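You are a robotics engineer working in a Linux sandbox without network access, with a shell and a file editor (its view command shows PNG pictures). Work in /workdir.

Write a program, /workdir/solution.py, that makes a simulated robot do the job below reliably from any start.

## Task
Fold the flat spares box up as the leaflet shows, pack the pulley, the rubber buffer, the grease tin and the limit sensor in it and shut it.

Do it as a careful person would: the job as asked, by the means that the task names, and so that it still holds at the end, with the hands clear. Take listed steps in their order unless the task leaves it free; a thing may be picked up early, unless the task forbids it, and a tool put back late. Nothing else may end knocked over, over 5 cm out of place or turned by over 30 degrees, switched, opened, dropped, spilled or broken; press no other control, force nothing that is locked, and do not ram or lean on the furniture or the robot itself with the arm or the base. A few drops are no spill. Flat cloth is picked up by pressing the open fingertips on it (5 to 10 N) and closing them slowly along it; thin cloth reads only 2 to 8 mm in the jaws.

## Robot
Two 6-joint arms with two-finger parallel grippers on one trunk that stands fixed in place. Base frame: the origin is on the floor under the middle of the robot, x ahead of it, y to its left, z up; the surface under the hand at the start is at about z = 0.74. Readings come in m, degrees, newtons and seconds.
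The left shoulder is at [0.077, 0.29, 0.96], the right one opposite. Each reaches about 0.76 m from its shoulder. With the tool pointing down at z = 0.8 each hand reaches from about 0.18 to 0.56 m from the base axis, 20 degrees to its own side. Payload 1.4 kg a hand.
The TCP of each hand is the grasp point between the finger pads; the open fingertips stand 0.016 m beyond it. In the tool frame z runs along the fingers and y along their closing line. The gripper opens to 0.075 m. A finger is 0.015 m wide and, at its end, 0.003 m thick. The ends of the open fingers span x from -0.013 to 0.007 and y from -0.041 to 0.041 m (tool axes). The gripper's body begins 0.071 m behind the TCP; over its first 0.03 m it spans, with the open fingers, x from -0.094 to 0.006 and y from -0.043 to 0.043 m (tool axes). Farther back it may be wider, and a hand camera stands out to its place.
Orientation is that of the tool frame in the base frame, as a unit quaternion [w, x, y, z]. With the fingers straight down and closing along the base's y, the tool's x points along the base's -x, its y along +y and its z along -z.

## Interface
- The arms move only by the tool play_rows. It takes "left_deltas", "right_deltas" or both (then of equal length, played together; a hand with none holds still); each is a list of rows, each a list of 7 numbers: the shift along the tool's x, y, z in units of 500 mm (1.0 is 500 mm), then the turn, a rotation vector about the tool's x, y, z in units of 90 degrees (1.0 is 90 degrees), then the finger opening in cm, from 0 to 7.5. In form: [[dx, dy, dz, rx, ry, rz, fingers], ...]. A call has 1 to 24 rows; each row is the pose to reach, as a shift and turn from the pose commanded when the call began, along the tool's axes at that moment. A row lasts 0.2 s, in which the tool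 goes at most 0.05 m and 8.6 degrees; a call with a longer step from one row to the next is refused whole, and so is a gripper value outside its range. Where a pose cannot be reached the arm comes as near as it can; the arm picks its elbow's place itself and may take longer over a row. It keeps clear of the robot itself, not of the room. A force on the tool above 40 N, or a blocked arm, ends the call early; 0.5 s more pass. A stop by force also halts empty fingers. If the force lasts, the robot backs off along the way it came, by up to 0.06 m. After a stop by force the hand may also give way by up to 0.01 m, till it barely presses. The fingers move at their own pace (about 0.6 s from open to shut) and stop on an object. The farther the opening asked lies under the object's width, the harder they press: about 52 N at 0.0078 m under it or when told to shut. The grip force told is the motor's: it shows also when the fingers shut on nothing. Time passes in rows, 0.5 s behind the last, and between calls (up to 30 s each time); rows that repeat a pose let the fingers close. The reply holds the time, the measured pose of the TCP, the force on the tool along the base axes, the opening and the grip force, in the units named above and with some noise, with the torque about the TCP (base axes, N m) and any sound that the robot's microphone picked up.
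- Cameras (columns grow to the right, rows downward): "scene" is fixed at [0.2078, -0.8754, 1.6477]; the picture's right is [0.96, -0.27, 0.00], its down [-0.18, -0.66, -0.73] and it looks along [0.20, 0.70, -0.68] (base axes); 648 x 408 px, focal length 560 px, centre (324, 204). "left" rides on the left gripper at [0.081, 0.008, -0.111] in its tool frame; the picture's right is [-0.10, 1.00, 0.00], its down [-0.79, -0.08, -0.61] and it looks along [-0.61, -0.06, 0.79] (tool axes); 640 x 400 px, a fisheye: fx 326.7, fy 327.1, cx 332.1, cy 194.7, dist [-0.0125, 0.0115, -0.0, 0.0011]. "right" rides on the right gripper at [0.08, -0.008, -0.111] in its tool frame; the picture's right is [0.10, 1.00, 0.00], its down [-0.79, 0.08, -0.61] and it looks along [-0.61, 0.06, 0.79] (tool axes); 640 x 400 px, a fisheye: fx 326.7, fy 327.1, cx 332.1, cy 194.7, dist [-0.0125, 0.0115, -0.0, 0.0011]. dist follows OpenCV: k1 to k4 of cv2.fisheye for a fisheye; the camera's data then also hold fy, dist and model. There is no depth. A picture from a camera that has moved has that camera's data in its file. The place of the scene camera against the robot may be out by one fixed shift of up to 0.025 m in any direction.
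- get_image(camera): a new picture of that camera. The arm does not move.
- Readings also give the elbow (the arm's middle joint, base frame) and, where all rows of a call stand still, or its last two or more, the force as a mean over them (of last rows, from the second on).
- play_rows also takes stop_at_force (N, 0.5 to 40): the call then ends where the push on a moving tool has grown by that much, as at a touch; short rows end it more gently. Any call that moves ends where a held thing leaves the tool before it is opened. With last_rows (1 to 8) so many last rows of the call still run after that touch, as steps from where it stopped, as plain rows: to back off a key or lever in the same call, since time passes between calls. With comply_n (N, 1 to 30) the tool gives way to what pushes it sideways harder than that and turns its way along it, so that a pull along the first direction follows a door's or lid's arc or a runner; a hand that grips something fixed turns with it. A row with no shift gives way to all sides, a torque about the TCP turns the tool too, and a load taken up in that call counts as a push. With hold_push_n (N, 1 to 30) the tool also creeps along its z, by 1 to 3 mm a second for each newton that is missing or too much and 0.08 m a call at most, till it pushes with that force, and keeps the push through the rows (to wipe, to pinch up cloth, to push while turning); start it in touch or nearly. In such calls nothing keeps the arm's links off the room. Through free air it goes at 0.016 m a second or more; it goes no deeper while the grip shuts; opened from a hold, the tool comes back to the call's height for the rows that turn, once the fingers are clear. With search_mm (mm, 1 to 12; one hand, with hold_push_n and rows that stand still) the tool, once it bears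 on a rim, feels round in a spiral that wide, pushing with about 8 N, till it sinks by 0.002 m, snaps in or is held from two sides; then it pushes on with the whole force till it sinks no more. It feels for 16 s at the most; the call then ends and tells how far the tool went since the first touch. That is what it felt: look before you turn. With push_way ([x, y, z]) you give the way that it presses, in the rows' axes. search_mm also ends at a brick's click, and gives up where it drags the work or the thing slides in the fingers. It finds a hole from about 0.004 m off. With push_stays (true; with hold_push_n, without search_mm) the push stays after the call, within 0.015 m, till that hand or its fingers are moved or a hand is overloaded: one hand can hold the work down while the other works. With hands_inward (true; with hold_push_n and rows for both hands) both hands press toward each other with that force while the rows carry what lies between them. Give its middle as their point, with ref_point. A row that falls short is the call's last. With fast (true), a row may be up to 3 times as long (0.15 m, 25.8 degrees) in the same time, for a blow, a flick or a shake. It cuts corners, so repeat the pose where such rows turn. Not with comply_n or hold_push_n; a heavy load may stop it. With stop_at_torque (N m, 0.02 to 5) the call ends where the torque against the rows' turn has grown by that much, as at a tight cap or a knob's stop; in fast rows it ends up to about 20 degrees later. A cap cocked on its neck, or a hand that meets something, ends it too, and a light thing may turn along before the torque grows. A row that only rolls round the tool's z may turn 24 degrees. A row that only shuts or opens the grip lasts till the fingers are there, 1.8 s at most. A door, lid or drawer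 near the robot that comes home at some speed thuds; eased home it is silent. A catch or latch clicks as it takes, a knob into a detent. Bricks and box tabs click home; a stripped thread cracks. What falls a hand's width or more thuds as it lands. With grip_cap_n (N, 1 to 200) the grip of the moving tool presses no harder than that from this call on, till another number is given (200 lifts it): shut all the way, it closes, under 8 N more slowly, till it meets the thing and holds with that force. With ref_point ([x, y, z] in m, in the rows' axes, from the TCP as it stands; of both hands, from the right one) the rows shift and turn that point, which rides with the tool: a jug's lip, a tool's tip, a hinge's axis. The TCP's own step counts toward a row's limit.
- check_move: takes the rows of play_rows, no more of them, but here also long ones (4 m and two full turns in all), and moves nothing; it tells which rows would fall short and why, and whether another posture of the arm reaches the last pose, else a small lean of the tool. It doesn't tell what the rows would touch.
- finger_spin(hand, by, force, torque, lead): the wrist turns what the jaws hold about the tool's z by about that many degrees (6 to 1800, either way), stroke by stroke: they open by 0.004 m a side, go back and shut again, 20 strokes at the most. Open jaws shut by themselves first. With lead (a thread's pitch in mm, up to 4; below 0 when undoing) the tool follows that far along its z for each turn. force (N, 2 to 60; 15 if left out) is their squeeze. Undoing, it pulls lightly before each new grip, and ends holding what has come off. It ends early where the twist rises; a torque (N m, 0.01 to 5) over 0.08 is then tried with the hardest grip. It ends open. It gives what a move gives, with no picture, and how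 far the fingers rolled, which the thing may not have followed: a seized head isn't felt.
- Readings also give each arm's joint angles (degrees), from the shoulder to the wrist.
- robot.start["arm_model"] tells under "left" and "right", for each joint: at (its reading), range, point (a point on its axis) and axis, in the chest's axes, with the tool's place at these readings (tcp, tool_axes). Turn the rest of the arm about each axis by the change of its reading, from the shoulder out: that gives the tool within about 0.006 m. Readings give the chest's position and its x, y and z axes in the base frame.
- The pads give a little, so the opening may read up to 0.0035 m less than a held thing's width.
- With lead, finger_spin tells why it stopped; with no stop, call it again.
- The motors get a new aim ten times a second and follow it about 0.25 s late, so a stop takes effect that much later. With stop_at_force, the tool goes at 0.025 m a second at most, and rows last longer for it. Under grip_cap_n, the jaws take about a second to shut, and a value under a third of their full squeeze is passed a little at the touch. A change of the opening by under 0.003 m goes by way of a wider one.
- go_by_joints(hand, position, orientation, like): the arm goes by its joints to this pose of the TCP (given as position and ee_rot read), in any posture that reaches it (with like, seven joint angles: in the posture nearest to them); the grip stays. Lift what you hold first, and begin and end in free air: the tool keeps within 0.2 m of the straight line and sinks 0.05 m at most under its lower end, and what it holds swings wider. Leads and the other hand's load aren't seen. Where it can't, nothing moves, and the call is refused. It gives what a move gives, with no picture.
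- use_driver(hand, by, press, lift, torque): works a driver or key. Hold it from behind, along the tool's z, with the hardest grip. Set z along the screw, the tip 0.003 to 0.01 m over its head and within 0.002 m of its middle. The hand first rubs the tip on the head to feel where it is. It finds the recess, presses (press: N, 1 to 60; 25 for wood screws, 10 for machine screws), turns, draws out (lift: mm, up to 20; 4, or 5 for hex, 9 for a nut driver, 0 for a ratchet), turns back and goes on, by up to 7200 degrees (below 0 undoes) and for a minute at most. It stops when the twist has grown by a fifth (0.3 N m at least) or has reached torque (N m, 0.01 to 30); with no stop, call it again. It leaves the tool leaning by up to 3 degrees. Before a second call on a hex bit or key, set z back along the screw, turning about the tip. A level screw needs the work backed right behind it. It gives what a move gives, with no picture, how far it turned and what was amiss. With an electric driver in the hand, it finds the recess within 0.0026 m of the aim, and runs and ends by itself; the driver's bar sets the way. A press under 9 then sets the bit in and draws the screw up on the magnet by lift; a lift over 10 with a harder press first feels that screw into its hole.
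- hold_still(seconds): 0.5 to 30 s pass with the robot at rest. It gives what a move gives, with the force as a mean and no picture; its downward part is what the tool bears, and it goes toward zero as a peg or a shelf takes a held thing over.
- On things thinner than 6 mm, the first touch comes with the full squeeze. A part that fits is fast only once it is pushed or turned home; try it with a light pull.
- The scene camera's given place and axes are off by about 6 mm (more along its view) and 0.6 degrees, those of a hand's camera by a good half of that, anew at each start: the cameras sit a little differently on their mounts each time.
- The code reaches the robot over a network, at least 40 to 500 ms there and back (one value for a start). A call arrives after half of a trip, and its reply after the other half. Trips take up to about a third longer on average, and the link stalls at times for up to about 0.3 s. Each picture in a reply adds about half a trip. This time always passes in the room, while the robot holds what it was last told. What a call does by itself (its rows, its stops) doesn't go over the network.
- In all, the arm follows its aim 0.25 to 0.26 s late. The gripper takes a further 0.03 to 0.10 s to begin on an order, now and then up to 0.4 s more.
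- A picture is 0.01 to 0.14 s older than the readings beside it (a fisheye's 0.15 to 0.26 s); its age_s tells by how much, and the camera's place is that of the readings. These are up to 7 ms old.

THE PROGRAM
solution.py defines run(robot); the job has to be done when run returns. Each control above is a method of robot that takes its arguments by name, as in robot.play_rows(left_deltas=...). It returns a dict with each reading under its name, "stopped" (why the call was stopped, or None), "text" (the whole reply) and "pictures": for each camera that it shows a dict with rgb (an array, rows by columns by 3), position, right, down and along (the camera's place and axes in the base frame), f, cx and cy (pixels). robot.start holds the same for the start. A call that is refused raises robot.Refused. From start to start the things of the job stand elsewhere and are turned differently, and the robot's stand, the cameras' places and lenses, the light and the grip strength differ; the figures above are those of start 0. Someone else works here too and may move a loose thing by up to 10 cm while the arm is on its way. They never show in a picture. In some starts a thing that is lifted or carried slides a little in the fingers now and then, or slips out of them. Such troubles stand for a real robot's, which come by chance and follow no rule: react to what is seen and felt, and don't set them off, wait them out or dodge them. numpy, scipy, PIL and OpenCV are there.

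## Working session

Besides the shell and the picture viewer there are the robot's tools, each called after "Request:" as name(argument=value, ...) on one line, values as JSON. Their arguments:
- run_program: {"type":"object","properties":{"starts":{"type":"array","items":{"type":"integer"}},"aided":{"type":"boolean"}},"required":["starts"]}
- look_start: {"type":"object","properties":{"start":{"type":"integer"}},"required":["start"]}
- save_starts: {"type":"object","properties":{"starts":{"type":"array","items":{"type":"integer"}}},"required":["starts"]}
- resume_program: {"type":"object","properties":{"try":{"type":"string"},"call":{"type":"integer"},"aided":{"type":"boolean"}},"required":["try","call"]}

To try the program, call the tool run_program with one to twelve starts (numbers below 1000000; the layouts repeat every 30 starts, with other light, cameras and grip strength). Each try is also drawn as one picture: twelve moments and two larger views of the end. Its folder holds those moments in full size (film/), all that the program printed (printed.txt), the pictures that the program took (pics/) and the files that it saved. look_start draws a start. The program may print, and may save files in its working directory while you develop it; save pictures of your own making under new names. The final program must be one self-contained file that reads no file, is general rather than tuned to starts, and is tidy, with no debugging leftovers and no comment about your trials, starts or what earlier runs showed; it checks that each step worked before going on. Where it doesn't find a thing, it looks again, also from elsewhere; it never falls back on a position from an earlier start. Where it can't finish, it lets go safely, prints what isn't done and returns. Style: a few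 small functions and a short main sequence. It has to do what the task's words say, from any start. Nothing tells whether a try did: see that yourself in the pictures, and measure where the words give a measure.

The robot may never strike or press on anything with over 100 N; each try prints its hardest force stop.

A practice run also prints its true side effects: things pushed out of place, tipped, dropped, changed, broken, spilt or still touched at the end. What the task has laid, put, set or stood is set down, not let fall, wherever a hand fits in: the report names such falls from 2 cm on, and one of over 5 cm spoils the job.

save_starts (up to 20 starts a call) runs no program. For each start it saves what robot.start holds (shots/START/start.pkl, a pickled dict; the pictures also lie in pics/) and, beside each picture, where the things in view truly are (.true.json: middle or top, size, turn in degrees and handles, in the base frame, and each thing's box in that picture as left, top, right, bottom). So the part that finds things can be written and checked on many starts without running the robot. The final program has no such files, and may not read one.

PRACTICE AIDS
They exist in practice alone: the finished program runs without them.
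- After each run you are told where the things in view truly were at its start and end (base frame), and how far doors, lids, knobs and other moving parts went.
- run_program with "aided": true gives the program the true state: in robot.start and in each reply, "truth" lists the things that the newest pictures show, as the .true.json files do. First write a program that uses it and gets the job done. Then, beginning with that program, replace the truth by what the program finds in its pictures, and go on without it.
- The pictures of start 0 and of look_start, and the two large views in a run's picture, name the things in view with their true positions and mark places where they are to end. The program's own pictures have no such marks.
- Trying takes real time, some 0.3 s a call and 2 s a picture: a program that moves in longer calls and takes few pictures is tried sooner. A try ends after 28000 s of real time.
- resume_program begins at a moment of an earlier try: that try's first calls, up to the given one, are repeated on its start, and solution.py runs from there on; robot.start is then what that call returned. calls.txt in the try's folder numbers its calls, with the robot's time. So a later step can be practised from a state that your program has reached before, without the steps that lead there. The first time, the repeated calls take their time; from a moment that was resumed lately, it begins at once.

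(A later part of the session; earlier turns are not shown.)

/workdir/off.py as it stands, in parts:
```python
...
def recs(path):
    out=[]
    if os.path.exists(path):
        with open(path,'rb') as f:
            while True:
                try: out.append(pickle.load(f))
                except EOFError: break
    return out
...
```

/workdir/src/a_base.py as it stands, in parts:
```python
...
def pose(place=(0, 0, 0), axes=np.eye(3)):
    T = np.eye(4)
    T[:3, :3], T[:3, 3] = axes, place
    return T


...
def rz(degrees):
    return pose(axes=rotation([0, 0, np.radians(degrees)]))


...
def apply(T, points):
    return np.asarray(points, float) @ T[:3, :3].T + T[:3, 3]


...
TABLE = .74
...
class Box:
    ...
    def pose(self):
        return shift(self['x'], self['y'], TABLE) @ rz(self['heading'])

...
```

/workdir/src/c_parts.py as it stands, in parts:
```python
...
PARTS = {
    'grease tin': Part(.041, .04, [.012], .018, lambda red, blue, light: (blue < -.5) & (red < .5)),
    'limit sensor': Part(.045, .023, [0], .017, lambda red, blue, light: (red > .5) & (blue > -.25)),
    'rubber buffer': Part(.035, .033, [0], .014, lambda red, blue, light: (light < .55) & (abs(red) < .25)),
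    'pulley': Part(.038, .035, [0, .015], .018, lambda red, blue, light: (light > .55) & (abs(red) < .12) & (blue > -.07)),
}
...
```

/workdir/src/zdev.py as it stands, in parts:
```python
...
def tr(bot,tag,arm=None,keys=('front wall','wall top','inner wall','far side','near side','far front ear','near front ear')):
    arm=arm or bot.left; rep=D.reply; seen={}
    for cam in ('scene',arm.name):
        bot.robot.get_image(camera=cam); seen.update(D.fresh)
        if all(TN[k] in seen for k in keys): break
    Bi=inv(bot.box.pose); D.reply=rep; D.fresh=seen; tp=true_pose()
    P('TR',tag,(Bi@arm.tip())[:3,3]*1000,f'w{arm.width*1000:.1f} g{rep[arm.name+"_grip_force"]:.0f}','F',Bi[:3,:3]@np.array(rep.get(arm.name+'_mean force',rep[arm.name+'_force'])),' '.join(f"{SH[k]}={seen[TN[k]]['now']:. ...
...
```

```bash
cd /workdir; ./show.sh 90 'resync|left the tool|push_ear|slide_box|release_wall|would meet|crease_back_ear [lr] [01]|carry [lr] [01]' | cut -c1-1000
```

```text
== 090_start14
12 == SAVE survey [321 12 -38] cpu 5
17 pick rubber buffer right lean5 w33.0 err [2 0]; 25 pick pulley right lean15 w32.8 err [4 2]; 35 drag_blank 0.97 d[-15 -3 -1]  ; 35 MISHAP the box is not where it should be; 48 recover True [0.99, 0.99, 0.98, 0.95, 0.98, 0.96] [1 -1 0]; 55 drag_blank 0.98 d[-7 2 -1]  ; 72 pry inner=9(-1+14); 88 pry FS=12(13); 97 sweep FS=82(81); 107 pry NS=10(10); 116 sweep NS=79(79) NFE=1(-7) NBE=-0(-7); 117 == SAVE fold_sides [353 29 -8] cpu 22
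146 == SAVE fold_ears [352 30 -8] cpu 26
148 raise_front_wall inner=11(-0+14); 152 raise_front_wall front=27(27) inner=50(13+33); 167 press_ridge inner=180(54+121); 170 ! press_ridge heard: click, click; 175 inspect front=92(89); 175 == SAVE fold_front [349 38 -10] cpu 28
197 pry Fwing=13(12); 204 sweep Fwing=90(92); 215 pry Nwing=11(11); 217 ! sweep stopped in row 5 (right hand): 40N; 217 MISHAP a move was stopped; 232 recover True [0.99, 0.99, 0.99, 0.85, 0.9, 0.95] [2 0 0]; 253 sweep Nwing=92(92); 264 pry flap=9(10); 270 sweep flap=49(50); 272 == SAVE fold_lid_flaps [350 105 2] cpu 44
291 == SAVE square_back_ears [337 2 1] cpu 47
296 pick limit sensor right lean20 w43.4 err [3 4]; 305 pick pulley right lean15 w32.8 err [4 3]; 314 pick grease tin left lean10 w39.8 err [1 -3]; 323 pick rubber buffer right lean5 w33.0 err [4 4]; 327 == SAVE pack [340 3 1] cpu 50
333 lift_lid flap=46(50) Nwing=85(92); 338 lift_lid back=12; 344 tuck_flap lid=63(61); 350 tuck_flap back=84(87) lid=94(92) flap=87(87); 355 press_lid lid=91(94); 355 == SAVE shut [338 -0 2] cpu 53
355 DONE
== 090_start16
12 == SAVE survey [284 38 1] cpu 5
17 pick grease tin left lean20 w39.8 err [-2 -8]; 25 pick limit sensor right lean20 w21.6 err [-2 -1]; 33 pick rubber buffer left lean15 w32.8 err [-2 -8]; 60 pry inner=8(-1+12); 76 pry FS=7(9); 85 pry FS=19(18); 94 sweep FS=77(79); 106 pry FS=73(79) NS=7(8); 115 pry NS=17(18); 124 sweep NS=81(81) NFE=0(-8) NBE=-0(-8); 125 == SAVE fold_sides [348 30 -1] cpu 13
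128 hold_down NFE=0(-8) NBE=-0(-8); 154 == SAVE fold_ears [350 32 -0] cpu 18
156 raise_front_wall inner=10(-1+13); 160 raise_front_wall front=25(27) inner=48(8+37); 178 press_ridge inner=180(53+120); 180 ! press_ridge heard: click, click; 187 inspect front=90(89); 187 == SAVE fold_front [354 39 -3] cpu 20
211 pry Fwing=-1(0); 222 pry Fwing=11(14); 229 sweep Fwing=8(8); 240 sweep Fwing=90(93); 252 pry Nwing=5(6); 263 pry Nwing=16(18); 271 sweep Nwing=93(91); 282 pry flap=8(10); 288 sweep flap=56(56); 290 == SAVE fold_lid_flaps [347 106 2] cpu 29
309 == SAVE square_back_ears [330 5 -0] cpu 31
314 pick grease tin left lean20 w39.8 err [-3 -8]; 323 pick limit sensor right lean20 w30.4 err [2 -6]; 334 pick limit sensor right lean20 w21.4 err [-2 -5]; 343 pick rubber buffer left lean15 w32.8 err [-3 -8]; 353 pick pulley None err [0 -7]; 356 pick pulley None err [4 -8]; 361 pick pulley left lean20 w33.2 err [3 -9]; 365 == SAVE pack [333 5 1] cpu 35
371 lift_lid flap=57(56); 376 lift_lid back=12; 382 tuck_flap 0.98 d[-5 -11 1]  lid=58(57); 388 tuck_flap back=90(89) lid=88(93) flap=87(87); 393 press_lid lid=91(93); 393 == SAVE shut [334 13 -0] cpu 39
393 DONE
solution.py:626: RuntimeWarning: invalid value encountered in scalar divide
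  hub = cv2.blur(light, (5, 5))[distances(place[:2] + smear / 2) < .009].min() / np.percentile(light[blob], 75)
== 090_start2
12 == SAVE survey [247 21 6] cpu 5
17 pick grease tin right lean10 w39.8 err [0 3]; 25 pick rubber buffer right lean5 w32.9 err [2 2]; 33 pick pulley left lean5 w32.2 err [-2 -0]; 60 pry inner=9(-1+14); 77 pry FS=8(10); 86 sweep FS=80(80); 96 pry NS=10(9); 104 sweep NS=79(79) NFE=1(-6) NBE=-1(-6); 105 == SAVE fold_sides [354 30 1] cpu 12
134 == SAVE fold_ears [355 30 1] cpu 17
136 raise_front_wall inner=11(-1+14); 140 raise_front_wall front=26(26) inner=47(11+35); 158 press_ridge inner=180(54+120); 160 ! press_ridge heard: click, click; 167 inspect front=91(89); 167 == SAVE fold_front [354 39 -1] cpu 19
191 pry Fwing=9(12); 198 sweep Fwing=90(92); 210 pry Nwing=10(11); 219 sweep 0.94 d[-8 14 1]  Nwing=87(90); 230 pry flap=11(11); 236 sweep flap=53(54); 238 == SAVE fold_lid_flaps [339 99 6] cpu 26
257 == SAVE square_back_ears [334 3 0] cpu 28
262 pick limit sensor left lean15 w43.7 err [-0 -1]; 272 pick grease tin None err [2 1]; 275 pick grease tin None err [4 0]; 280 pick grease tin right lean15 w39.6 err [3 -1]; 289 pick rubber buffer right lean5 w32.7 err [-0 1]; 298 pick pulley left lean5 w32.4 err [-2 2]; 302 == SAVE pack [336 4 0] cpu 31
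308 lift_lid flap=51(54); 313 lift_lid back=12; 319 tuck_flap 0.97 d[-3 -8 -0]  lid=66(66); 325 tuck_flap back=87(88) lid=91(93) flap=87(87); 330 press_lid lid=92(94); 330 == SAVE shut [338 7 -0] cpu 35
330 DONE
== 090_start24
12 == SAVE survey [344 39 -20] cpu 5
17 pick grease tin right lean5 w39.8 err [1 -2]; 27 drag_blank 0.99 d[-11 -1 -1]  ; 53 pry inner=10(-1+13); 67 pry FS=11(12); 76 sweep FS=80(80); 86 pry NS=10(10); 95 sweep NS=80(81) NFE=0(-9) NBE=-0(-9); 96 == SAVE fold_sides [353 30 -3] cpu 12
99 hold_down NFE=0(-9) NBE=-0(-9); 125 == SAVE fold_ears [354 30 -3] cpu 17
127 raise_front_wall inner=10(-0+13); 131 raise_front_wall front=25(27) inner=45(20+25); 148 press_ridge ; 157 inspect front=89(90); 159 ! seat_tabs heard: click, click; 160 == SAVE fold_front [357 29 -3] cpu 19
186 pry Fwing=2(0); 195 pry Fwing=11(11); 203 sweep Fwing=91(92); 217 pry Nwing=10(10); 226 sweep 0.95 d[-25 16 -0] e[5 1 1] Nwing=26(23); 237 sweep Nwing=92(91); 248 pry flap=11(12); 254 sweep flap=56(57); 256 == SAVE fold_lid_flaps [342 101 11] cpu 28
275 == SAVE square_back_ears [336 2 0] cpu 31
280 pick pulley left lean20 w33.0 err [4 2]; 289 pick limit sensor right lean10 w21.6 err [2 1]; 298 pick grease tin right lean5 w40.0 err [3 3]; 307 pick rubber buffer left lean5 w33.0 err [3 5]; 311 == SAVE pack [337 3 0] cpu 33
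317 lift_lid flap=65(56); 322 lift_lid back=13; 328 tuck_flap lid=65(66); 334 tuck_flap back=85(88) lid=93(93) flap=87(87); 339 press_lid lid=91(93); 339 == SAVE shut [337 7 0] cpu 37
339 DONE
== 090_start4
12 == SAVE survey [269 106 -8] cpu 5
17 pick grease tin left lean25 w39.8 err [-3 -10]; 25 pick limit sensor right lean5 w44.4 err [-6 -1]; 33 pick rubber buffer left lean10 w33.0 err [2 -10]; 43 drag_blank 0.98 d[-11 -0 -1] e[-3 -4 -0] ; 60 pry inner=10(-1+14); 77 pry FS=9(10); 86 sweep FS=79(80) FFE=-0(-6) FBE=-0(-6); 88 lift_edge FBE=-0(-6) NS=1(0); 96 pry FBE=-0(-6) NS=10(9); 105 sweep FBE=-0(-6) NS=79(78) NFE=1(-5) NBE=-0(-5); 106 == SAVE fold_sides [360 31 -5] cpu 11
109 hold_down FBE=-1(-6) NFE=1(-5) NBE=-0(-5); 135 == SAVE fold_ears [361 34 -5] cpu 16
137 raise_front_wall inner=12(-0+14); 141 raise_front_wall front=26(28) inner=51(5+43); 162 press_ridge ; 165 ! press_ridge heard: click, click; 171 inspect front=92(89); 171 == SAVE fold_front [362 44 -8] cpu 19
193 pry Fwing=9(10); 201 sweep Fwing=91(92); 217 pry Nwing=12(13); 219 ! sweep stopped in row 5 (right hand): 40N; 219 MISHAP a move was stopped; 234 recover True [0.99, 0.99, 0.98, 0.98, 0.94, 0.96] [-2 -2 -0]; 249 ! sweep stopped in row 5 (right hand): 40N; 249 MISHAP a move was stopped; 264 recover True [0.99, 0.97, 0.97, 0.99, 0.97, 0.97] [-2 -2 0]; 286 sweep 0.96 d[-14 13 1]  Nwing=28(27); 297 sweep Nwing=92(91); 310 pry flap=8(9); 316 sweep flap=52(52); 318 == SAVE fold_lid_flaps [344 100 7] cpu 44
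337 == SAVE square_back_ears [337 2 1] cpu 47
342 pick grease tin left lean20 w39.8 err [-3 -7]; 351 pick rubber buffer left lean10 w33.0 err [-1 -8]; 360 pick limit sensor right lean5 w43.6 err [-7 -2]; 369 pick pulley left lean5 w33.0 err [7 -4]; 373 == SAVE pack [338 2 1] cpu 50
379 lift_lid flap=50(52); 384 lift_lid back=12; 390 tuck_flap lid=72(68); 396 tuck_flap back=87(87) lid=91(91) flap=87(88); 401 press_lid lid=90(93); 401 == SAVE shut [341 1 1] cpu 53
401 DONE
== 090_start9
12 == SAVE survey [245 106 10] cpu 5
15 pick grease tin None err [-29 32]; 18 pick grease tin None err [1 7]; 23 pick grease tin right lean20 w40.0 err [-1 6]; 31 pick limit sensor left lean5 w43.2 err [-4 -2]; 39 pick rubber buffer right lean5 w32.9 err [5 9]; 50 drag_blank 0.99 d[10 -13 -0] e[0 -6 -1] ; 66 pry inner=9(-0+12); 81 pry FS=7(9); 90 pry FS=17(17); 99 sweep FS=79(81) FFE=0(-7) FBE=0(-7); 101 lift_edge FBE=0(-7) NS=1(0); 112 pry FBE=0(-7) NS=10(9); 121 sweep FBE=0(-7) NS=78(78) NFE=1(-6) NBE=-0(-6); 122 == SAVE fold_sides [351 37 0] cpu 13
125 hold_down FFE=-1(-7) FBE=-0(-7) NFE=1(-6) NBE=-0(-6); 151 == SAVE fold_ears [352 39 -0] cpu 17
153 raise_front_wall inner=10(-0+12); 157 raise_front_wall front=23(25) inner=47(22+24); 174 press_ridge ; 176 ! press_ridge heard: click, click; 183 inspect front=92(89); 183 == SAVE fold_front [351 44 -4] cpu 20
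205 pry Fwing=2(5); 215 pry Fwing=15(18); 222 sweep Fwing=91(92); 236 pry Nwing=11(13); 245 sweep Nwing=92(92); 258 pry flap=11(12); 264 sweep flap=54(54); 266 == SAVE fold_lid_flaps [349 103 1] cpu 27
285 == SAVE square_back_ears [332 4 0] cpu 30
290 pick grease tin right lean20 w40.0 err [3 -2]; 299 pick limit sensor left lean5 w44.6 err [2 -10]; 308 pick rubber buffer right lean5 w32.7 err [2 -3]; 317 pick pulley left lean5 w32.7 err [5 -4]; 321 == SAVE pack [336 6 1] cpu 32
327 lift_lid flap=49(54) Nwing=85(91); 332 lift_lid back=12; 338 tuck_flap lid=68(68); 344 tuck_flap back=89(87) lid=89(91) flap=87(88); 349 press_lid lid=93(94); 349 == SAVE shut [337 9 1] cpu 36
349 DONE
```

```bash
cd /workdir; awk '$1>=201 && $1<=220' runs/090_start4/det.txt | cut -c1-200; awk '$1>=276 && $1<=297' runs/090_start4/det.txt | cut -c1-200;  awk '$1>=320 && $1<=335' runs/090_start16/det.txt | cut -c1-200
```

```text
201 sweep r 0.98 d[-2 0 -0] Fwing=91(92) e[-1 -4 0] 
202 lift_edge | l [-4 -143 -0] lag[2 1 -2] w0.0 F[-2 3 25] want[0 0 18] | R [-85 -263 37] lag[1 3 3] w60.3 F[0 1 3] want[0 0 0]
203 lift_edge r 0.99 d[-0 -2 1] Nwing=1(0)  
204 pry | l [-5 -144 -0] lag[2 1 -2] w0.0 F[-2 3 26] want[0 0 18] | R [-84 -232 18] lag[2 4 2] w67.1 F[0 -0 4] want[0 0 0]
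205 pry | L [-5 -144 -0] lag[1 2 -2] w0.0 F[-3 5 27] want[2 -0 18] | R [-84 -234 5] lag[13 6 1] w67.3 F[-5 -4 10] want[-3 0 0]
206 pry | L [-5 -145 0] lag[2 2 -3] w0.0 F[-2 4 25] want[0 0 18] | R [-88 -230 10] lag[2 2 1] w67.1 F[3 2 -2] want[0 0 0]
207 pry | L [-6 -145 -0] lag[1 2 -2] w0.0 F[-0 6 26] want[2 -0 18] | R [-81 -230 6] lag[11 3 1] w67.3 F[-2 1 5] want[-3 0 0]
208 pry | L [-5 -144 0] lag[2 1 -3] w0.0 F[-0 1 23] want[0 0 18] | R [-87 -232 10] lag[4 4 2] w67.1 F[5 2 -3] want[0 0 0]
209 pry | L [-5 -144 -0] lag[1 2 -2] w0.0 F[-2 5 26] want[2 -0 18] | R [-73 -231 8] lag[2 3 0] w67.3 F[2 3 -3] want[-3 0 0]
210 pry | L [-5 -144 -0] lag[1 2 -2] w0.0 F[-1 4 25] want[2 -0 18] | R [-76 -233 4] lag[3 2 0] w67.1 F[-1 -3 29] want[-3 0 17]
211 pry | l [-5 -145 -0] lag[1 2 -2] w0.0 F[-1 4 25] want[2 -0 18] | R [-84 -232 2] lag[10 2 1] w49.9 F[-2 -4 30] want[-2 0 17]
212 pry | l [-5 -145 -0] lag[1 2 -2] w0.0 F[-1 4 25] want[2 -0 18] | R [-84 -232 4] lag[10 2 0] w48.2 F[-5 -4 29] want[-2 0 13]
213 pry | l [-5 -145 -0] lag[1 2 -2] w0.0 F[-1 4 24] want[2 -0 18] | R [-83 -232 4] lag[10 2 1] w48.2 F[-8 -6 29] want[-2 0 9]
214 pry | L [-4 -144 -0] lag[1 1 -2] w0.0 F[-4 3 24] want[0 0 18] | R [-85 -233 3] lag[1 2 1] w47.7 F[-6 -1 27] want[0 0 17]
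215 pry | L [-4 -144 -0] lag[1 1 -2] w0.0 F[-4 4 26] want[0 0 18] | R [-79 -233 13] lag[4 4 1] w30.8 F[1 2 8] want[0 0 17]
216 pry | l [-4 -145 -0] lag[1 1 -2] w0.0 F[-1 2 24] want[0 0 18] | R [-86 -262 39] lag[2 1 -0] w60.1 F[5 1 -2] want[0 0 0]
217 pry r 0.98 d[-1 1 -0] Nwing=12(13)  
218 sweep | l [-4 -144 0] lag[1 1 -3] w0.0 F[-1 2 24] want[0 0 18] | R [-88 -229 33] lag[0 0 -0] w50.4 F[3 1 -0] want[0 0 0]
219   ! sweep stopped in row 5 (right hand): the force on the tool passed its limit at 40 N (the readings are from after the stop); the commanded pose is now the measured one
219 MISHAP a move was stopped
220 let_go | L [-5 -147 5] lag[-0 1 -0] w0.0 F[2 2 3] want[0 0 0] | R [-92 -231 7] lag[0 -0 -0] w50.4 F[2 1 -0] want[0 0 0]
276 lift_edge | l [-0 -147 1] lag[0 1 -3] w0.0 F[-1 1 22] want[0 0 18] | R [-86 -260 40] lag[2 -0 -1] w59.6 F[0 -1 4] want[0 0 0]
277 lift_edge r 0.98 d[-0 1 -0] Nwing=13(13)  
278 sweep | l [-0 -146 1] lag[0 1 -3] w0.0 F[-1 1 21] want[0 0 18] | R [-89 -229 34] lag[1 0 -1] w49.7 F[2 0 -0] want[0 0 0]
279 sweep | L [-2 -145 0] lag[0 2 -3] w0.0 F[-1 5 23] want[4 -0 18] | R [-89 -234 6] lag[12 7 2] w50.2 F[-9 -2 13] want[-6 0 1]
280 sweep | L [-2 -147 -1] lag[0 3 -2] w0.0 F[-0 6 26] want[4 -0 18] | R [-61 -237 28] lag[21 10 4] w50.4 F[-13 -4 3] want[-5 0 -0]
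281 sweep | L [-3 -147 -1] lag[0 3 -2] w0.0 F[-0 7 26] want[4 -0 18] | R [-60 -238 21] lag[46 10 3] w50.8 F[-19 -2 9] want[-6 0 3]
282 sweep | L [-4 -146 -2] lag[0 3 -1] w0.0 F[2 5 25] want[6 -0 18] | R [-58 -239 22] lag[46 11 2] w50.8 F[-13 -1 6] want[-9 0 3]
283 sweep | L [-5 -146 -3] lag[1 3 0] w0.0 F[5 6 27] want[8 -0 18] | R [-56 -239 23] lag[46 12 1] w51.0 F[-17 -2 8] want[-12 0 3]
284 sweep | L [1 -149 -1] lag[-4 5 -1] w0.0 F[4 3 22] want[6 -0 18] | R [-57 -250 8] lag[44 22 2] w51.0 F[-11 -4 22] want[-9 0 9]
285 sweep | L [5 -150 0] lag[-5 6 -3] w0.0 F[-2 3 20] want[0 0 18] | R [-53 -229 71] lag[-1 1 -1] w49.7 F[3 1 -3] want[0 0 0]
286 sweep r 0.96 d[-14 13 1] Nwing=28(27)  
287 lift_edge | l [-2 -144 0] lag[-4 7 -3] w0.0 F[-1 2 21] want[0 0 18] | R [-86 -262 39] lag[1 2 -0] w60.5 F[0 -1 3] want[0 0 0]
288 lift_edge r 0.99 d[-3 -0 -0] Nwing=27(27)  
289 sweep | l [-3 -145 0] lag[-4 7 -3] w0.0 F[-0 1 21] want[0 0 18] | R [-86 -230 41] lag[1 2 2] w49.5 F[5 2 -2] want[0 0 0]
290 sweep | L [-6 -144 -1] lag[-4 6 -2] w0.0 F[-1 2 24] want[3 -0 18] | R [-77 -233 16] lag[3 5 1] w49.7 F[-7 -2 3] want[-5 0 2]
291 sweep | L [-6 -144 -0] lag[-4 6 -2] w0.0 F[2 3 21] want[4 -0 18] | R [-62 -234 29] lag[23 6 4] w50.2 F[-13 -2 6] want[-5 0 -0]
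292 sweep | L [-5 -144 -1] lag[-4 6 -2] w0.0 F[1 3 22] want[4 -0 18] | R [-63 -235 22] lag[49 7 1] w50.6 F[-17 -2 12] want[-6 0 3]
293 sweep | L [-7 -143 -2] lag[-4 6 -1] w0.0 F[2 5 23] want[6 -0 18] | R [-61 -235 23] lag[49 7 0] w50.8 F[-15 -2 11] want[-9 0 3]
294 sweep | L [-8 -143 -2] lag[-4 6 -1] w0.0 F[5 4 24] want[8 -0 18] | R [-57 -235 26] lag[48 8 -2] w50.8 F[-14 -1 11] want[-12 0 3]
295 sweep | L [-7 -143 -1] lag[-3 6 -1] w0.0 F[6 3 21] want[6 -0 18] | R [-24 -235 8] lag[12 6 2] w49.9 F[-2 -1 13] want[-9 0 9]
296 sweep | L [-3 -145 0] lag[-4 7 -3] w0.0 F[-1 3 23] want[0 0 18] | R [-50 -227 71] lag[-4 -1 -1] w49.5 F[6 1 -3] want[0 0 0]
297 sweep r 0.95 d[2 -0 0] Nwing=92(91)  
320 pick_up | l [-10 236 200] lag[1 -0 -0] w49.6 F[0 -1 -2] want[0 0 0] | R [179 -45 62] lag[2 4 -5] w75.0 F[-5 -3 2] want[0 0 0]
322 pick_up | l [-10 236 200] lag[1 -0 -0] w49.6 F[1 0 -2] want[0 0 0] | R [193 -48 15] lag[-3 -1 -11] w44.2 F[-9 -6 10] want[0 0 0]
323 pick_up | l [-10 236 201] lag[1 -0 -1] w49.6 F[1 -0 -2] want[0 0 0] | R [195 -49 17] lag[-5 1 -13] w30.4 F[-2 -1 13] want[0 0 0]
323 pick limit sensor right lean20 w30.4 err [2 -6]
324 carry | l [-10 236 201] lag[1 -0 -1] w49.6 F[2 -1 -1] want[0 0 0] | R [26 21 73] lag[2 5 -6] w0.0 F[6 8 -1] want[0 0 0]
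325 carry r 0.97 d[-8 -4 -1]   
326 carry | l [-17 233 201] lag[1 -0 -1] w49.6 F[2 -1 -1] want[0 0 0] | R [27 20 80] lag[1 6 -7] w40.0 F[-7 -7 1] want[0 0 0]
327 look_around | L [24 143 220] lag[-0 -1 -0] w75.0 F[-5 2 -3] want[0 0 0] | R [23 -167 220] lag[-0 10 -0] w74.6 F[3 2 -1] want[0 0 0]
330 pick_up | L [-15 233 200] lag[-1 -1 0] w75.0 F[6 -1 1] want[0 0 0] | r [21 -168 221] lag[2 10 -1] w74.6 F[0 1 -3] want[0 0 0]
331 pick_up | l [-15 233 200] lag[-1 -0 0] w75.0 F[5 -0 1] want[0 0 0] | R [189 -50 62] lag[2 4 -4] w74.6 F[-10 -6 0] want[0 0 0]
333 pick_up | l [-15 233 200] lag[-1 -0 0] w75.0 F[5 -1 2] want[0 0 0] | R [196 -40 9] lag[1 2 -5] w44.2 F[-1 -1 4] want[0 0 0]
334 pick_up | l [-15 233 200] lag[-1 -1 0] w75.0 F[4 -1 1] want[0 0 0] | R [198 -40 8] lag[-0 2 -4] w21.4 F[-1 -1 1] want[0 0 0]
334 pick limit sensor right lean20 w21.4 err [-2 -5]
335 carry | l [-15 233 200] lag[-1 -0 0] w75.0 F[3 -1 1] want[0 0 0] | R [25 20 73] lag[3 6 -6] w21.4 F[6 7 -2] want[0 0 0]
```

```bash
cd /workdir; cat t6.py; python3 - <<'E'
from off import *
for d in sorted(glob.glob('runs/090_start*'))+['runs/089_start13','runs/089_start23','runs/089_start28']:
    V=recs(d+'/views.pkl'); tr={}
    for r in V:
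        for k in PARTS:
            if k in r['truth'] and 'flat spares box' in r['truth']:
                b=r['truth']['flat spares box']; T=pose((*b['centre'][:2],TABLE))@rz(b['yaw']+180); tr[k]=(r['call'],np.round(apply(inv(T),r['truth'][k]['centre'])*1000).tolist())
    print(d[5:],tr)
E
```

```text
import pickle,sys
exec(''.join(open(f'/workdir/src/{f}.py').read() for f in ('a_base','zcoll')))
st=pickle.load(open('/workdir/runs/071_start17/start.pkl','rb'))
L,R=[Arm(n,st,np.zeros(30)) for n in ('left','right')]
np.set_printoptions(precision=3,suppress=True)
def S(a,tip,w):
    q,m=a.posture(tip,a.zero); return spheres(a,q,w),m,q
def cam(tip,F):
    q,m=R.posture(tip,R.zero); R.slack=np.zeros(6); T,_=R.command(tip,-F*UP,q); return apply(T,(.086,0,-.118))
B=shift(.353,.04,TABLE)
for psi,l in ((-45,52),(-28,50)):
    print([cam(B@shift(-.052,.07,.052)@rz(psi)@rx(l)@DOWN,F) for F in (0,4,10,25)])
for x,l,h in ((.2,0,0),(.3,15,0),(.32,25,0)): print(x,l,cam(shift(x,-.1,TABLE)@ry(-l)@DOWN,0))
for xl,ll,xr in ((0,-13,-.05),(.02,-13,-.035),(.03,-13,-.025),(.03,-20,-.03)):
    a,ml,_=S(L,B@shift(xl,.072,.021)@ry(-ll)@DOWN,.012)
    print(xl,ll,xr,'!' if ml>.001 else '',L.reaches(shift(.41,.03,TABLE)@shift(xl,.072,.021)@ry(-ll)@DOWN))
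    for lr in (42,50):
      for sp in (0,-12):
        out=[]
        for psi in (-40,-30,-20,-10):
            tip=B@shift(xr,.07,.052)@rz(psi)@rx(lr)@rz(sp)@DOWN
            b,mr,q=S(R,tip,0); c=cam(tip,25)
            g=gap(a,b); out.append(f'{psi}:{g[0]*1000:.0f}{g[1][0]}{g[1].split("/")[1][0]}'+('!' if mr>.001 else '')+f'({c[0]:.3f},{c[2]:.3f})')
        print('   ',lr,sp,*out)
090_start14 {'grease tin': (355, [-23.0, -26.0, 12.0]), 'limit sensor': (355, [24.0, -32.0, 11.0]), 'rubber buffer': (355, [-23.0, 24.0, 12.0]), 'pulley': (355, [26.0, 23.0, 12.0])}
090_start16 {'grease tin': (393, [24.0, -21.0, 12.0]), 'limit sensor': (393, [29.0, 23.0, 11.0]), 'rubber buffer': (393, [-26.0, -22.0, 12.0]), 'pulley': (393, [-28.0, 30.0, 12.0])}
090_start2 {'grease tin': (330, [25.0, 25.0, 12.0]), 'limit sensor': (330, [23.0, -28.0, 11.0]), 'rubber buffer': (330, [-24.0, -25.0, 12.0]), 'pulley': (330, [-27.0, 32.0, 12.0])}
090_start24 {'grease tin': (339, [-24.0, -25.0, 12.0]), 'limit sensor': (339, [29.0, 27.0, 11.0]), 'rubber buffer': (339, [-24.0, 30.0, 12.0]), 'pulley': (339, [22.0, -26.0, 12.0])}
090_start4 {'grease tin': (401, [24.0, -25.0, 12.0]), 'limit sensor': (401, [-28.0, -28.0, 11.0]), 'rubber buffer': (401, [25.0, 28.0, 12.0]), 'pulley': (401, [-29.0, 27.0, 12.0])}
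090_start9 {'grease tin': (349, [20.0, -29.0, 12.0]), 'limit sensor': (349, [27.0, 28.0, 11.0]), 'rubber buffer': (349, [-25.0, -31.0, 12.0]), 'pulley': (349, [-31.0, 31.0, 12.0])}
089_start13 {'grease tin': (422, [-29.0, -23.0, 12.0]), 'limit sensor': (422, [19.0, -27.0, 11.0]), 'rubber buffer': (422, [-29.0, 31.0, 12.0]), 'pulley': (422, [26.0, 26.0, 12.0])}
089_start23 {'grease tin': (302, [27.0, -27.0, 12.0]), 'limit sensor': (302, [19.0, 27.0, 11.0]), 'rubber buffer': (302, [-29.0, -23.0, 12.0]), 'pulley': (302, [-31.0, 25.0, 12.0])}
089_start28 {'grease tin': (337, [31.0, -30.0, 12.0]), 'limit sensor': (337, [-24.0, -28.0, 11.0]), 'rubber buffer': (337, [26.0, 25.0, 12.0]), 'pulley': (337, [-22.0, 29.0, 12.0])}
```

```bash
cd /workdir; ls; wc -l src/*.py; cat mk.sh; cat show.sh
```

```text
__pycache__
cal.pkl
cal0.npy
coll.py
core.py
cpl.py
dev.py
ed.py
exp.py
fake.py
fit0.py
fit1.py
fit2.py
fit3.py
fit4.py
fit5.py
fit6.py
geo.py
grid.py
items.py
lay.py
lib.py
mk.sh
mont.py
mounts.pkl
off.py
old
pics
runs
seq.py
sh2.sh
shots
show.sh
solution.py
src
start0
stiff.py
t1.py
t10.py
t2.py
t3.py
t4.py
t5.py
t6.py
t7.py
t8.py
t9.py
tips0.py
tips1.py
util.py
v
views.pkl
views2.pkl
  316 src/a_base.py
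  250 src/b_see.py
   91 src/c_parts.py
  156 src/d_work.py
  102 src/e_carry.py
  427 src/f_fold.py
  163 src/g_shut.py
   24 src/zcoll.py
  132 src/zdev.py
 1661 total
#!/bin/bash
# mk.sh 'python lines for run'  (no argument: the final program)
cd /workdir
if [ -z "$1" ]; then cat src/[a-g]_*.py > solution.py; else cat src/[a-g]_*.py src/zcoll.py src/zdev.py > solution.py; echo "$1" >> solution.py; fi
python3 -m py_compile solution.py
#!/bin/bash
# show.sh RUN [grep -v pattern]: a short log; looks that went well and changed nothing are left out
for d in /workdir/runs/$(printf %03d $1)_start${3:-*}; do echo "== ${d##*/}"; python3 - "$d" "${2:-xxxx}" <<'P'
import sys,re
out=[]
for l in open(sys.argv[1]+'/out.txt'):
    l=l.rstrip()
    if re.search(sys.argv[2],l): continue
    m=re.match(r'(\d+) (\w+) ([lr]) (LOST )?([\d.]+) d\[(.*?)\] *(.*?) *(e\[.*?\])? *(slow.*)?$',l)
    if m:
        d=max(abs(int(x)) for x in m[6].split()); odd=m[4] or float(m[5])<.85 or d>6
        ang=[a for a in m[7].split()]
        if m[2] in('hold_down','lift_edge','drag_blank') and not odd and len(ang)<2: continue
        out.append(f"{m[1]} {m[2]}"+(f" {m[4] or ''}{m[5]} d[{m[6]}] {m[8] or ''}" if odd else '')+' '+' '.join(ang)); continue
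    m=re.match(r'\d+ +pry .* excess (.*)',l)
    if m: out[-1]+=' x'+m[1]; continue
    if ' gauge ' in l: continue
    l=re.sub(r'hand out of reach, approached as far as the arm can: row \d+ \(row','reach',l)
    l=re.sub(r'the force on the tool passed its limit at (\d+) N.*',r'\1N',l); l=re.sub(r' +',' ',l).replace('the arm would meet','')
    out.append(l[:150]+('\n' if 'SAVE' in l else ''))
print('; '.join(out).replace('\n; ','\n'))
P
tail -3 $d/printed.txt | cut -c1-200; done
```

```bash
cd /workdir; cat src/a_base.py
```

```text
"""Folds the flat spares box as its leaflet shows, packs the four parts in it and shuts it.

The hand cameras follow the outline of a hinged model of the box. The same fit calibrates the arms, whose
readings are some degrees off. Lengths are in metres, forces in newtons and the card's angles in degrees.
"""
import re
from collections import namedtuple

import cv2
import numpy as np
from numpy.linalg import inv, norm
from scipy.spatial.transform import Rotation


class Mishap(Exception):
    """Something went otherwise than planned."""


# ---------------------------------------------------------------- geometry

def pose(place=(0, 0, 0), axes=np.eye(3)):
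    T = np.eye(4)
    T[:3, :3], T[:3, 3] = axes, place
    return T


def shift(x=0., y=0., z=0.):
    return pose((x, y, z))


def rotation(vector):
    return cv2.Rodrigues(np.array(vector, float))[0]


def rotvec(axes):
    return Rotation.from_matrix(axes).as_rotvec()


def rx(degrees):
    return pose(axes=rotation([np.radians(degrees), 0, 0]))


def ry(degrees):
    return pose(axes=rotation([0, np.radians(degrees), 0]))


def rz(degrees):
    return pose(axes=rotation([0, 0, np.radians(degrees)]))


def cos(degrees):
    return np.cos(np.radians(degrees))


def sin(degrees):
    return np.sin(np.radians(degrees))


def bearing(vector):
    return np.degrees(np.arctan2(vector[1], vector[0]))


def twist(six):
    return pose(six[:3], rotation(six[3:]))


def apply(T, points):
    return np.asarray(points, float) @ T[:3, :3].T + T[:3, 3]


def between(A, B, share):
    turn = rotvec(A[:3, :3].T @ B[:3, :3])
    return pose(A[:3, 3] + share * (B[:3, 3] - A[:3, 3]), A[:3, :3] @ rotation(share * turn))


def steps(A, B, length, degrees):
    """How many steps of at most this length and turn lead from one pose to another."""
    turn = np.degrees(norm(rotvec(A[:3, :3].T @ B[:3, :3])))
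    return max(1, int(np.ceil(max(norm(A[:3, 3] - B[:3, 3]) / length, turn / degrees))))


TABLE = .74
UP = np.array([0, 0, 1.])
DOWN = np.diag([-1., 1, -1, 1])     # fingers down, closing along y, camera toward the robot
TIP = shift(z=.016)


# ---------------------------------------------------------------- the arms

JOINTS = [0, 1, 3, 4, 5, 6]                             # those of the seven readings that move
STIFFNESS = np.array([250, 300, 300, 40, 12, 10.])      # of the joints' control, N m / rad
FLEX = np.array([0, .0006, .0005, .011, .014, 0])       # that the motors don't read, rad / N m
FRICTION = np.radians([.06, .2, .1, .38, .6, .65])      # by how much each joint trails its command
CAMERAS = {'left': twist([.0805, .0079, -.1119, -.4966, -.5482, 1.6015]),
           'right': twist([.0804, -.0079, -.1114, -.5338, -.4839, 1.4151])}

# An arm's errors: joint offsets, place of its foot, seat of its camera, flex, and what is left near the last posture.
OFFSET, FOOT, SEAT, SAG, LOCAL = (slice(i, i + 6) for i in range(0, 30, 6))
ARM_DOUBT = np.r_[[.04] * 6, [.006] * 3, [.01] * 3, .002, .002, .004, [.003] * 3,
                  1e-4, .001, .001, .008, .012, .012, [.003] * 6]

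# Where the fingertips are to be, their opening, the force they are to exert, and the least number of rows to take.
Way = namedtuple('Way', 'tip grip force rows', defaults=(0., np.zeros(3), 1))


class Arm:
    """The kinematics of one arm, and what it was last told."""

    def __init__(self, name, start, errors):
        model, chest = start['arm_model'][name], np.array([0, 0, start['chest position'][2]])
        self.name, self.side, self.errors = name, 1 if name == 'left' else -1, errors
        self.zero, self.limits = np.radians(model['at'])[JOINTS], np.radians(model['range'])[JOINTS]
        self.points, self.axes = np.array(model['point'])[JOINTS] + chest, np.array(model['axis'])[JOINTS]
        self.axes /= norm(self.axes, axis=1)[:, None]
        self.tool = pose(model['tcp'] + chest, Rotation.from_matrix(np.transpose(model['tool_axes'])).as_matrix())
        self.limits[2, 0] = np.radians(16)      # the elbow stays short of straight
        self.errors[SAG] = FLEX
        self.read(start)
        self.commanded, self.in_step, self.slack = self.reading, True, np.zeros(6)
        self.way = Way(self.tip(), self.width)

    def read(self, reply):
        w, x, y, z = reply[self.name + '_ee_rot']
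        self.reading = pose(reply[self.name + '_position'], Rotation.from_quat([x, y, z, w]).as_matrix())
        self.q = self.solve(self.reading, np.radians(reply[self.name + '_joint angles'])[JOINTS])[0]
        self.width = reply[self.name + '_grip_width']

    def chain(self, q):
        """The tool's pose, and each joint's axis with a point on it."""
        T, points, axes = np.eye(4), np.zeros((6, 3)), np.zeros((6, 3))
        for i, (point, axis) in enumerate(zip(self.points, self.axes)):
            points[i], axes[i] = apply(T, point), T[:3, :3] @ axis
            turn = rotation(axis * (q[i] - self.zero[i]))
            T = T @ pose(point - turn @ point, turn)
        return T @ self.tool, axes, points

    def solve(self, goal, q):
        """The joint angles for a pose of the tool, and by how much they miss it."""
        for _ in range(60):
            T, axes, points = self.chain(q)
            miss = np.r_[goal[:3, 3] - T[:3, 3], .2 * rotvec(goal[:3, :3] @ T[:3, :3].T)]
            if norm(miss) < 2e-5:
                break
            J = np.c_[np.cross(axes, T[:3, 3] - points), .2 * axes]
            step = np.linalg.solve(J @ J.T + (2e-5 + .1 * norm(miss)) * np.eye(6), J @ miss)
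            q, before = np.clip(q + step * min(1, .4 / abs(step).max()), *self.limits.T), q
            if norm(q - before) < 1e-4:
                break
        return q, norm(miss)

    def posture(self, tip, q):
        return self.solve(inv(self.foot()) @ tip @ inv(TIP), q)

    def reaches(self, tip):
        return self.posture(tip, self.zero)[1] < .001

    def bearing(self, place):
        return bearing(place - self.points[0])

    def weight(self, q):
        """The torques of gravity at the joints."""
        T, axes, p = self.chain(q)
        centres = np.array([p[0], (p[1] + p[2]) / 2, (p[2] + p[3]) / 2, (p[3] + p[4]) / 2, p[5], apply(T, [-.04, 0, -.09])])
        masses = np.array([0, 1.47, .98, .47, .4, .7])
        levers = np.cumsum((masses[:, None] * centres)[::-1], 0)[::-1] - np.cumsum(masses[::-1])[::-1, None] * p
        return (axes * np.cross(levers, -9.81 * UP)).sum(1)

    def foot(self):
        return pose(self.points[0]) @ twist(self.errors[FOOT]) @ pose(-self.points[0])

    def unread(self, weight):
        return self.errors[OFFSET] + self.errors[LOCAL] + self.errors[SAG] * weight

    def hand(self, q, weight):
        """Where the unloaded tool truly is at these readings."""
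        return self.foot() @ self.chain(q + self.unread(weight))[0]

    def tip(self):
        return self.hand(self.q, self.weight(self.q)) @ TIP

    def lag(self):
        """How far the fingertips trail their way point, with the flex under the force that they exert."""
        T, axes, points = self.chain(self.q)
        levers = np.cross(axes, (T @ TIP)[:3, 3] - points)
        return (self.way.tip - self.tip())[:3, 3] + (FLEX * (levers @ self.way.force)) @ levers

    def command(self, tip, force, before):
        """The pose to command so that the fingertips get to their place and push with this force."""
        q = self.posture(tip, before)[0]
        self.slack = np.clip(self.slack + 4 * (q - before), -FRICTION, FRICTION)
        T, axes, points = self.chain(q)
        torque = np.cross(axes, (T @ TIP)[:3, 3] - points) @ force
        aim = q + self.slack + torque * (1 / STIFFNESS + FLEX) - self.unread(self.weight(q))
        return self.chain(np.clip(aim, *(self.limits + [.02, -.02]).T))[0], q

    def rows(self, ways, speed):
        """The way points as one pose to command and one finger opening for each row."""
        rows, before = [], self.commanded
        q = self.posture(self.way.tip, self.q)[0]
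        for way in ways:
            last, self.way = self.way, way
            count = max(way.rows, steps(last.tip, way.tip, speed * .2, 8))
            for s in np.arange(1, count + 1) / count:
                T, q = self.command(between(last.tip, way.tip, s), (1 - s) * last.force + s * way.force, q)
                parts = steps(before, T, .048, 8.4)
                rows += [(between(before, T, (k + 1) / parts), (1 - s) * last.grip + s * way.grip) for k in range(parts)]
                before = T
        return rows

    def delta(self, T, grip):
        step = inv(self.commanded) @ T
        return np.r_[step[:3, 3] / .5, rotvec(step[:3, :3]) / (np.pi / 2), np.clip(grip * 100, 0, 7.5)].tolist()


# ---------------------------------------------------------------- the box

CARD = .0026

# In the blank's frame: y points to the front wall, x to the side far from the robot. Heading is the way from the
# crease to the free edge. The outline is that of the far half, or of the far one of a pair.
Panel = namedtuple('Panel', 'parent crease heading length outline')
PANELS = {
    'base': Panel(None, (0, 0), 0, 0, [(.0715, .0765), (.0715, -.0765)]),
    'front wall': Panel('base', (0, .0765), 90, .0471, [(.0728, .1236), (.0728, .0765)]),
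    'wall top': Panel('front wall', (0, .1236), 90, .0527, [(.068, .1305), (.068, .1236)]),
    'inner wall': Panel('wall top', (0, .1305), 90, .0458, [(.021, .1763), (.022, .1792), (.055, .1792), (.056, .1763),
                                                           (.067, .1763), (.067, .1305)]),
    'back wall': Panel('base', (0, -.0765), -90, .0471, [(.0728, -.0765), (.0728, -.1236)]),
    'lid': Panel('back wall', (0, -.1236), -90, .143, [(.0675, -.1236), (.0675, -.2666)]),
    'flap': Panel('lid', (0, -.2666), -90, .0385, [(.0624, -.2666), (.0514, -.3051)]),
    'far side': Panel('base', (.0715, 0), 0, .0472, [(.0715, .0732), (.1187, .0732), (.1187, -.0732), (.0715, -.0732)]),
    'far front ear': Panel('far side', (.0955, .0732), 90, .0606, [(.0745, .0732), (.0745, .1338), (.1063, .1338),
                                                                  (.1169, .115), (.1169, .0732)]),
    'far back ear': Panel('far side', (.0955, -.0732), -90, .0545, [(.074, -.0732), (.074, -.1277), (.1065, -.1277),
                                                                   (.1168, -.108), (.1168, -.0732)]),
    'far wing': Panel('lid', (.067, -.1953), 0, .0392, [(.067, -.128), (.0753, -.1302), (.0875, -.1416), (.099, -.1574),
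                                                       (.1062, -.1735), (.1062, -.245), (.067, -.26)]),
}


def complete(panels):
    """Adds the near halves and the near ones of each pair."""
    for name, panel in list(panels.items()):
        mirror = [(-x, y) for x, y in panel.outline]
        if name.startswith('far'):
            panels[name.replace('far', 'near')] = Panel(panel.parent.replace('far', 'near'), (-panel.crease[0], panel.crease[1]),
                                                        180 - panel.heading, panel.length, mirror)
        else:
            panels[name] = panel._replace(outline=panel.outline + mirror[::-1])


def sample_outlines():
    """Points some 4 mm apart round each panel: the panel's number, the point and the direction of its edge."""
    samples = []
    for number, panel in enumerate(PANELS.values()):
        corners = np.c_[panel.outline, np.zeros(len(panel.outline))]
        for a, b in zip(corners, np.roll(corners, -1, 0)):
            count = round(norm(b - a) / .004)
            samples += [(number, a + (b - a) * (k + .5) / count, (b - a) / norm(b - a)) for k in range(count) if count > 1]
    return map(np.array, zip(*samples))


complete(PANELS)
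OWNERS, POINTS, TANGENTS = sample_outlines()
FACES = np.stack([POINTS, POINTS + CARD * UP])
# For each crease, a frame with x along it, y along the unfolded panel and z the way that it folds.
CREASES = {name: shift(*panel.crease, CARD / 2) @ rz(panel.heading - 90) for name, panel in PANELS.items()}
# The state of the box. The inner wall's angle is the roll over both creases of the wall top.
STATE = ['x', 'y', 'heading'] + [name for name in PANELS if name not in ('base', 'wall top')]


def split_roll(roll):
    """The angles of those two creases: the one that is bent first gives more readily, till it lies on the ears."""
    top = min(.75 * roll, 92)
    return top, roll - top


class Box:
    """Where the box lies and how far each crease is folded."""

    def __init__(self, state):
        self.state = state

    def __getitem__(self, name):
        return self.state[STATE.index(name)]

    def __setitem__(self, name, value):
        self.state[STATE.index(name)] = value

    def update(self, angles):
        for name, angle in dict(angles).items():
            self[name] = angle

    @property
    def pose(self):
        return shift(self['x'], self['y'], TABLE) @ rz(self['heading'])

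    def lies_at(self, place, within):
        off = inv(place) @ self.pose
        return norm(off[:2, 3]) < within and abs(bearing(off[:, 0])) < 400 * within

    def motions(self, changed=()):
        """For each panel, the motion from the blank's frame to where it is, or would be with some angles changed."""
        motions, angles = {'base': self.pose}, {**dict(zip(STATE, self.state)), **dict(changed)}
        angles['wall top'], angles['inner wall'] = split_roll(angles['inner wall'])
        for name, panel in list(PANELS.items())[1:]:
            motions[name] = motions[panel.parent] @ CREASES[name] @ rx(angles[name]) @ inv(CREASES[name])
        return motions

    def crease(self, name, changed=()):
        return self.motions(changed)[PANELS[name].parent] @ CREASES[name]

    def place(self, points, owners=OWNERS):
        """Where these points of the blank are now."""
        motions = np.array(list(self.motions().values()))[owners]
        return np.einsum('nij,...nj->...ni', motions[:, :3, :3], points) + motions[:, :3, 3]
```

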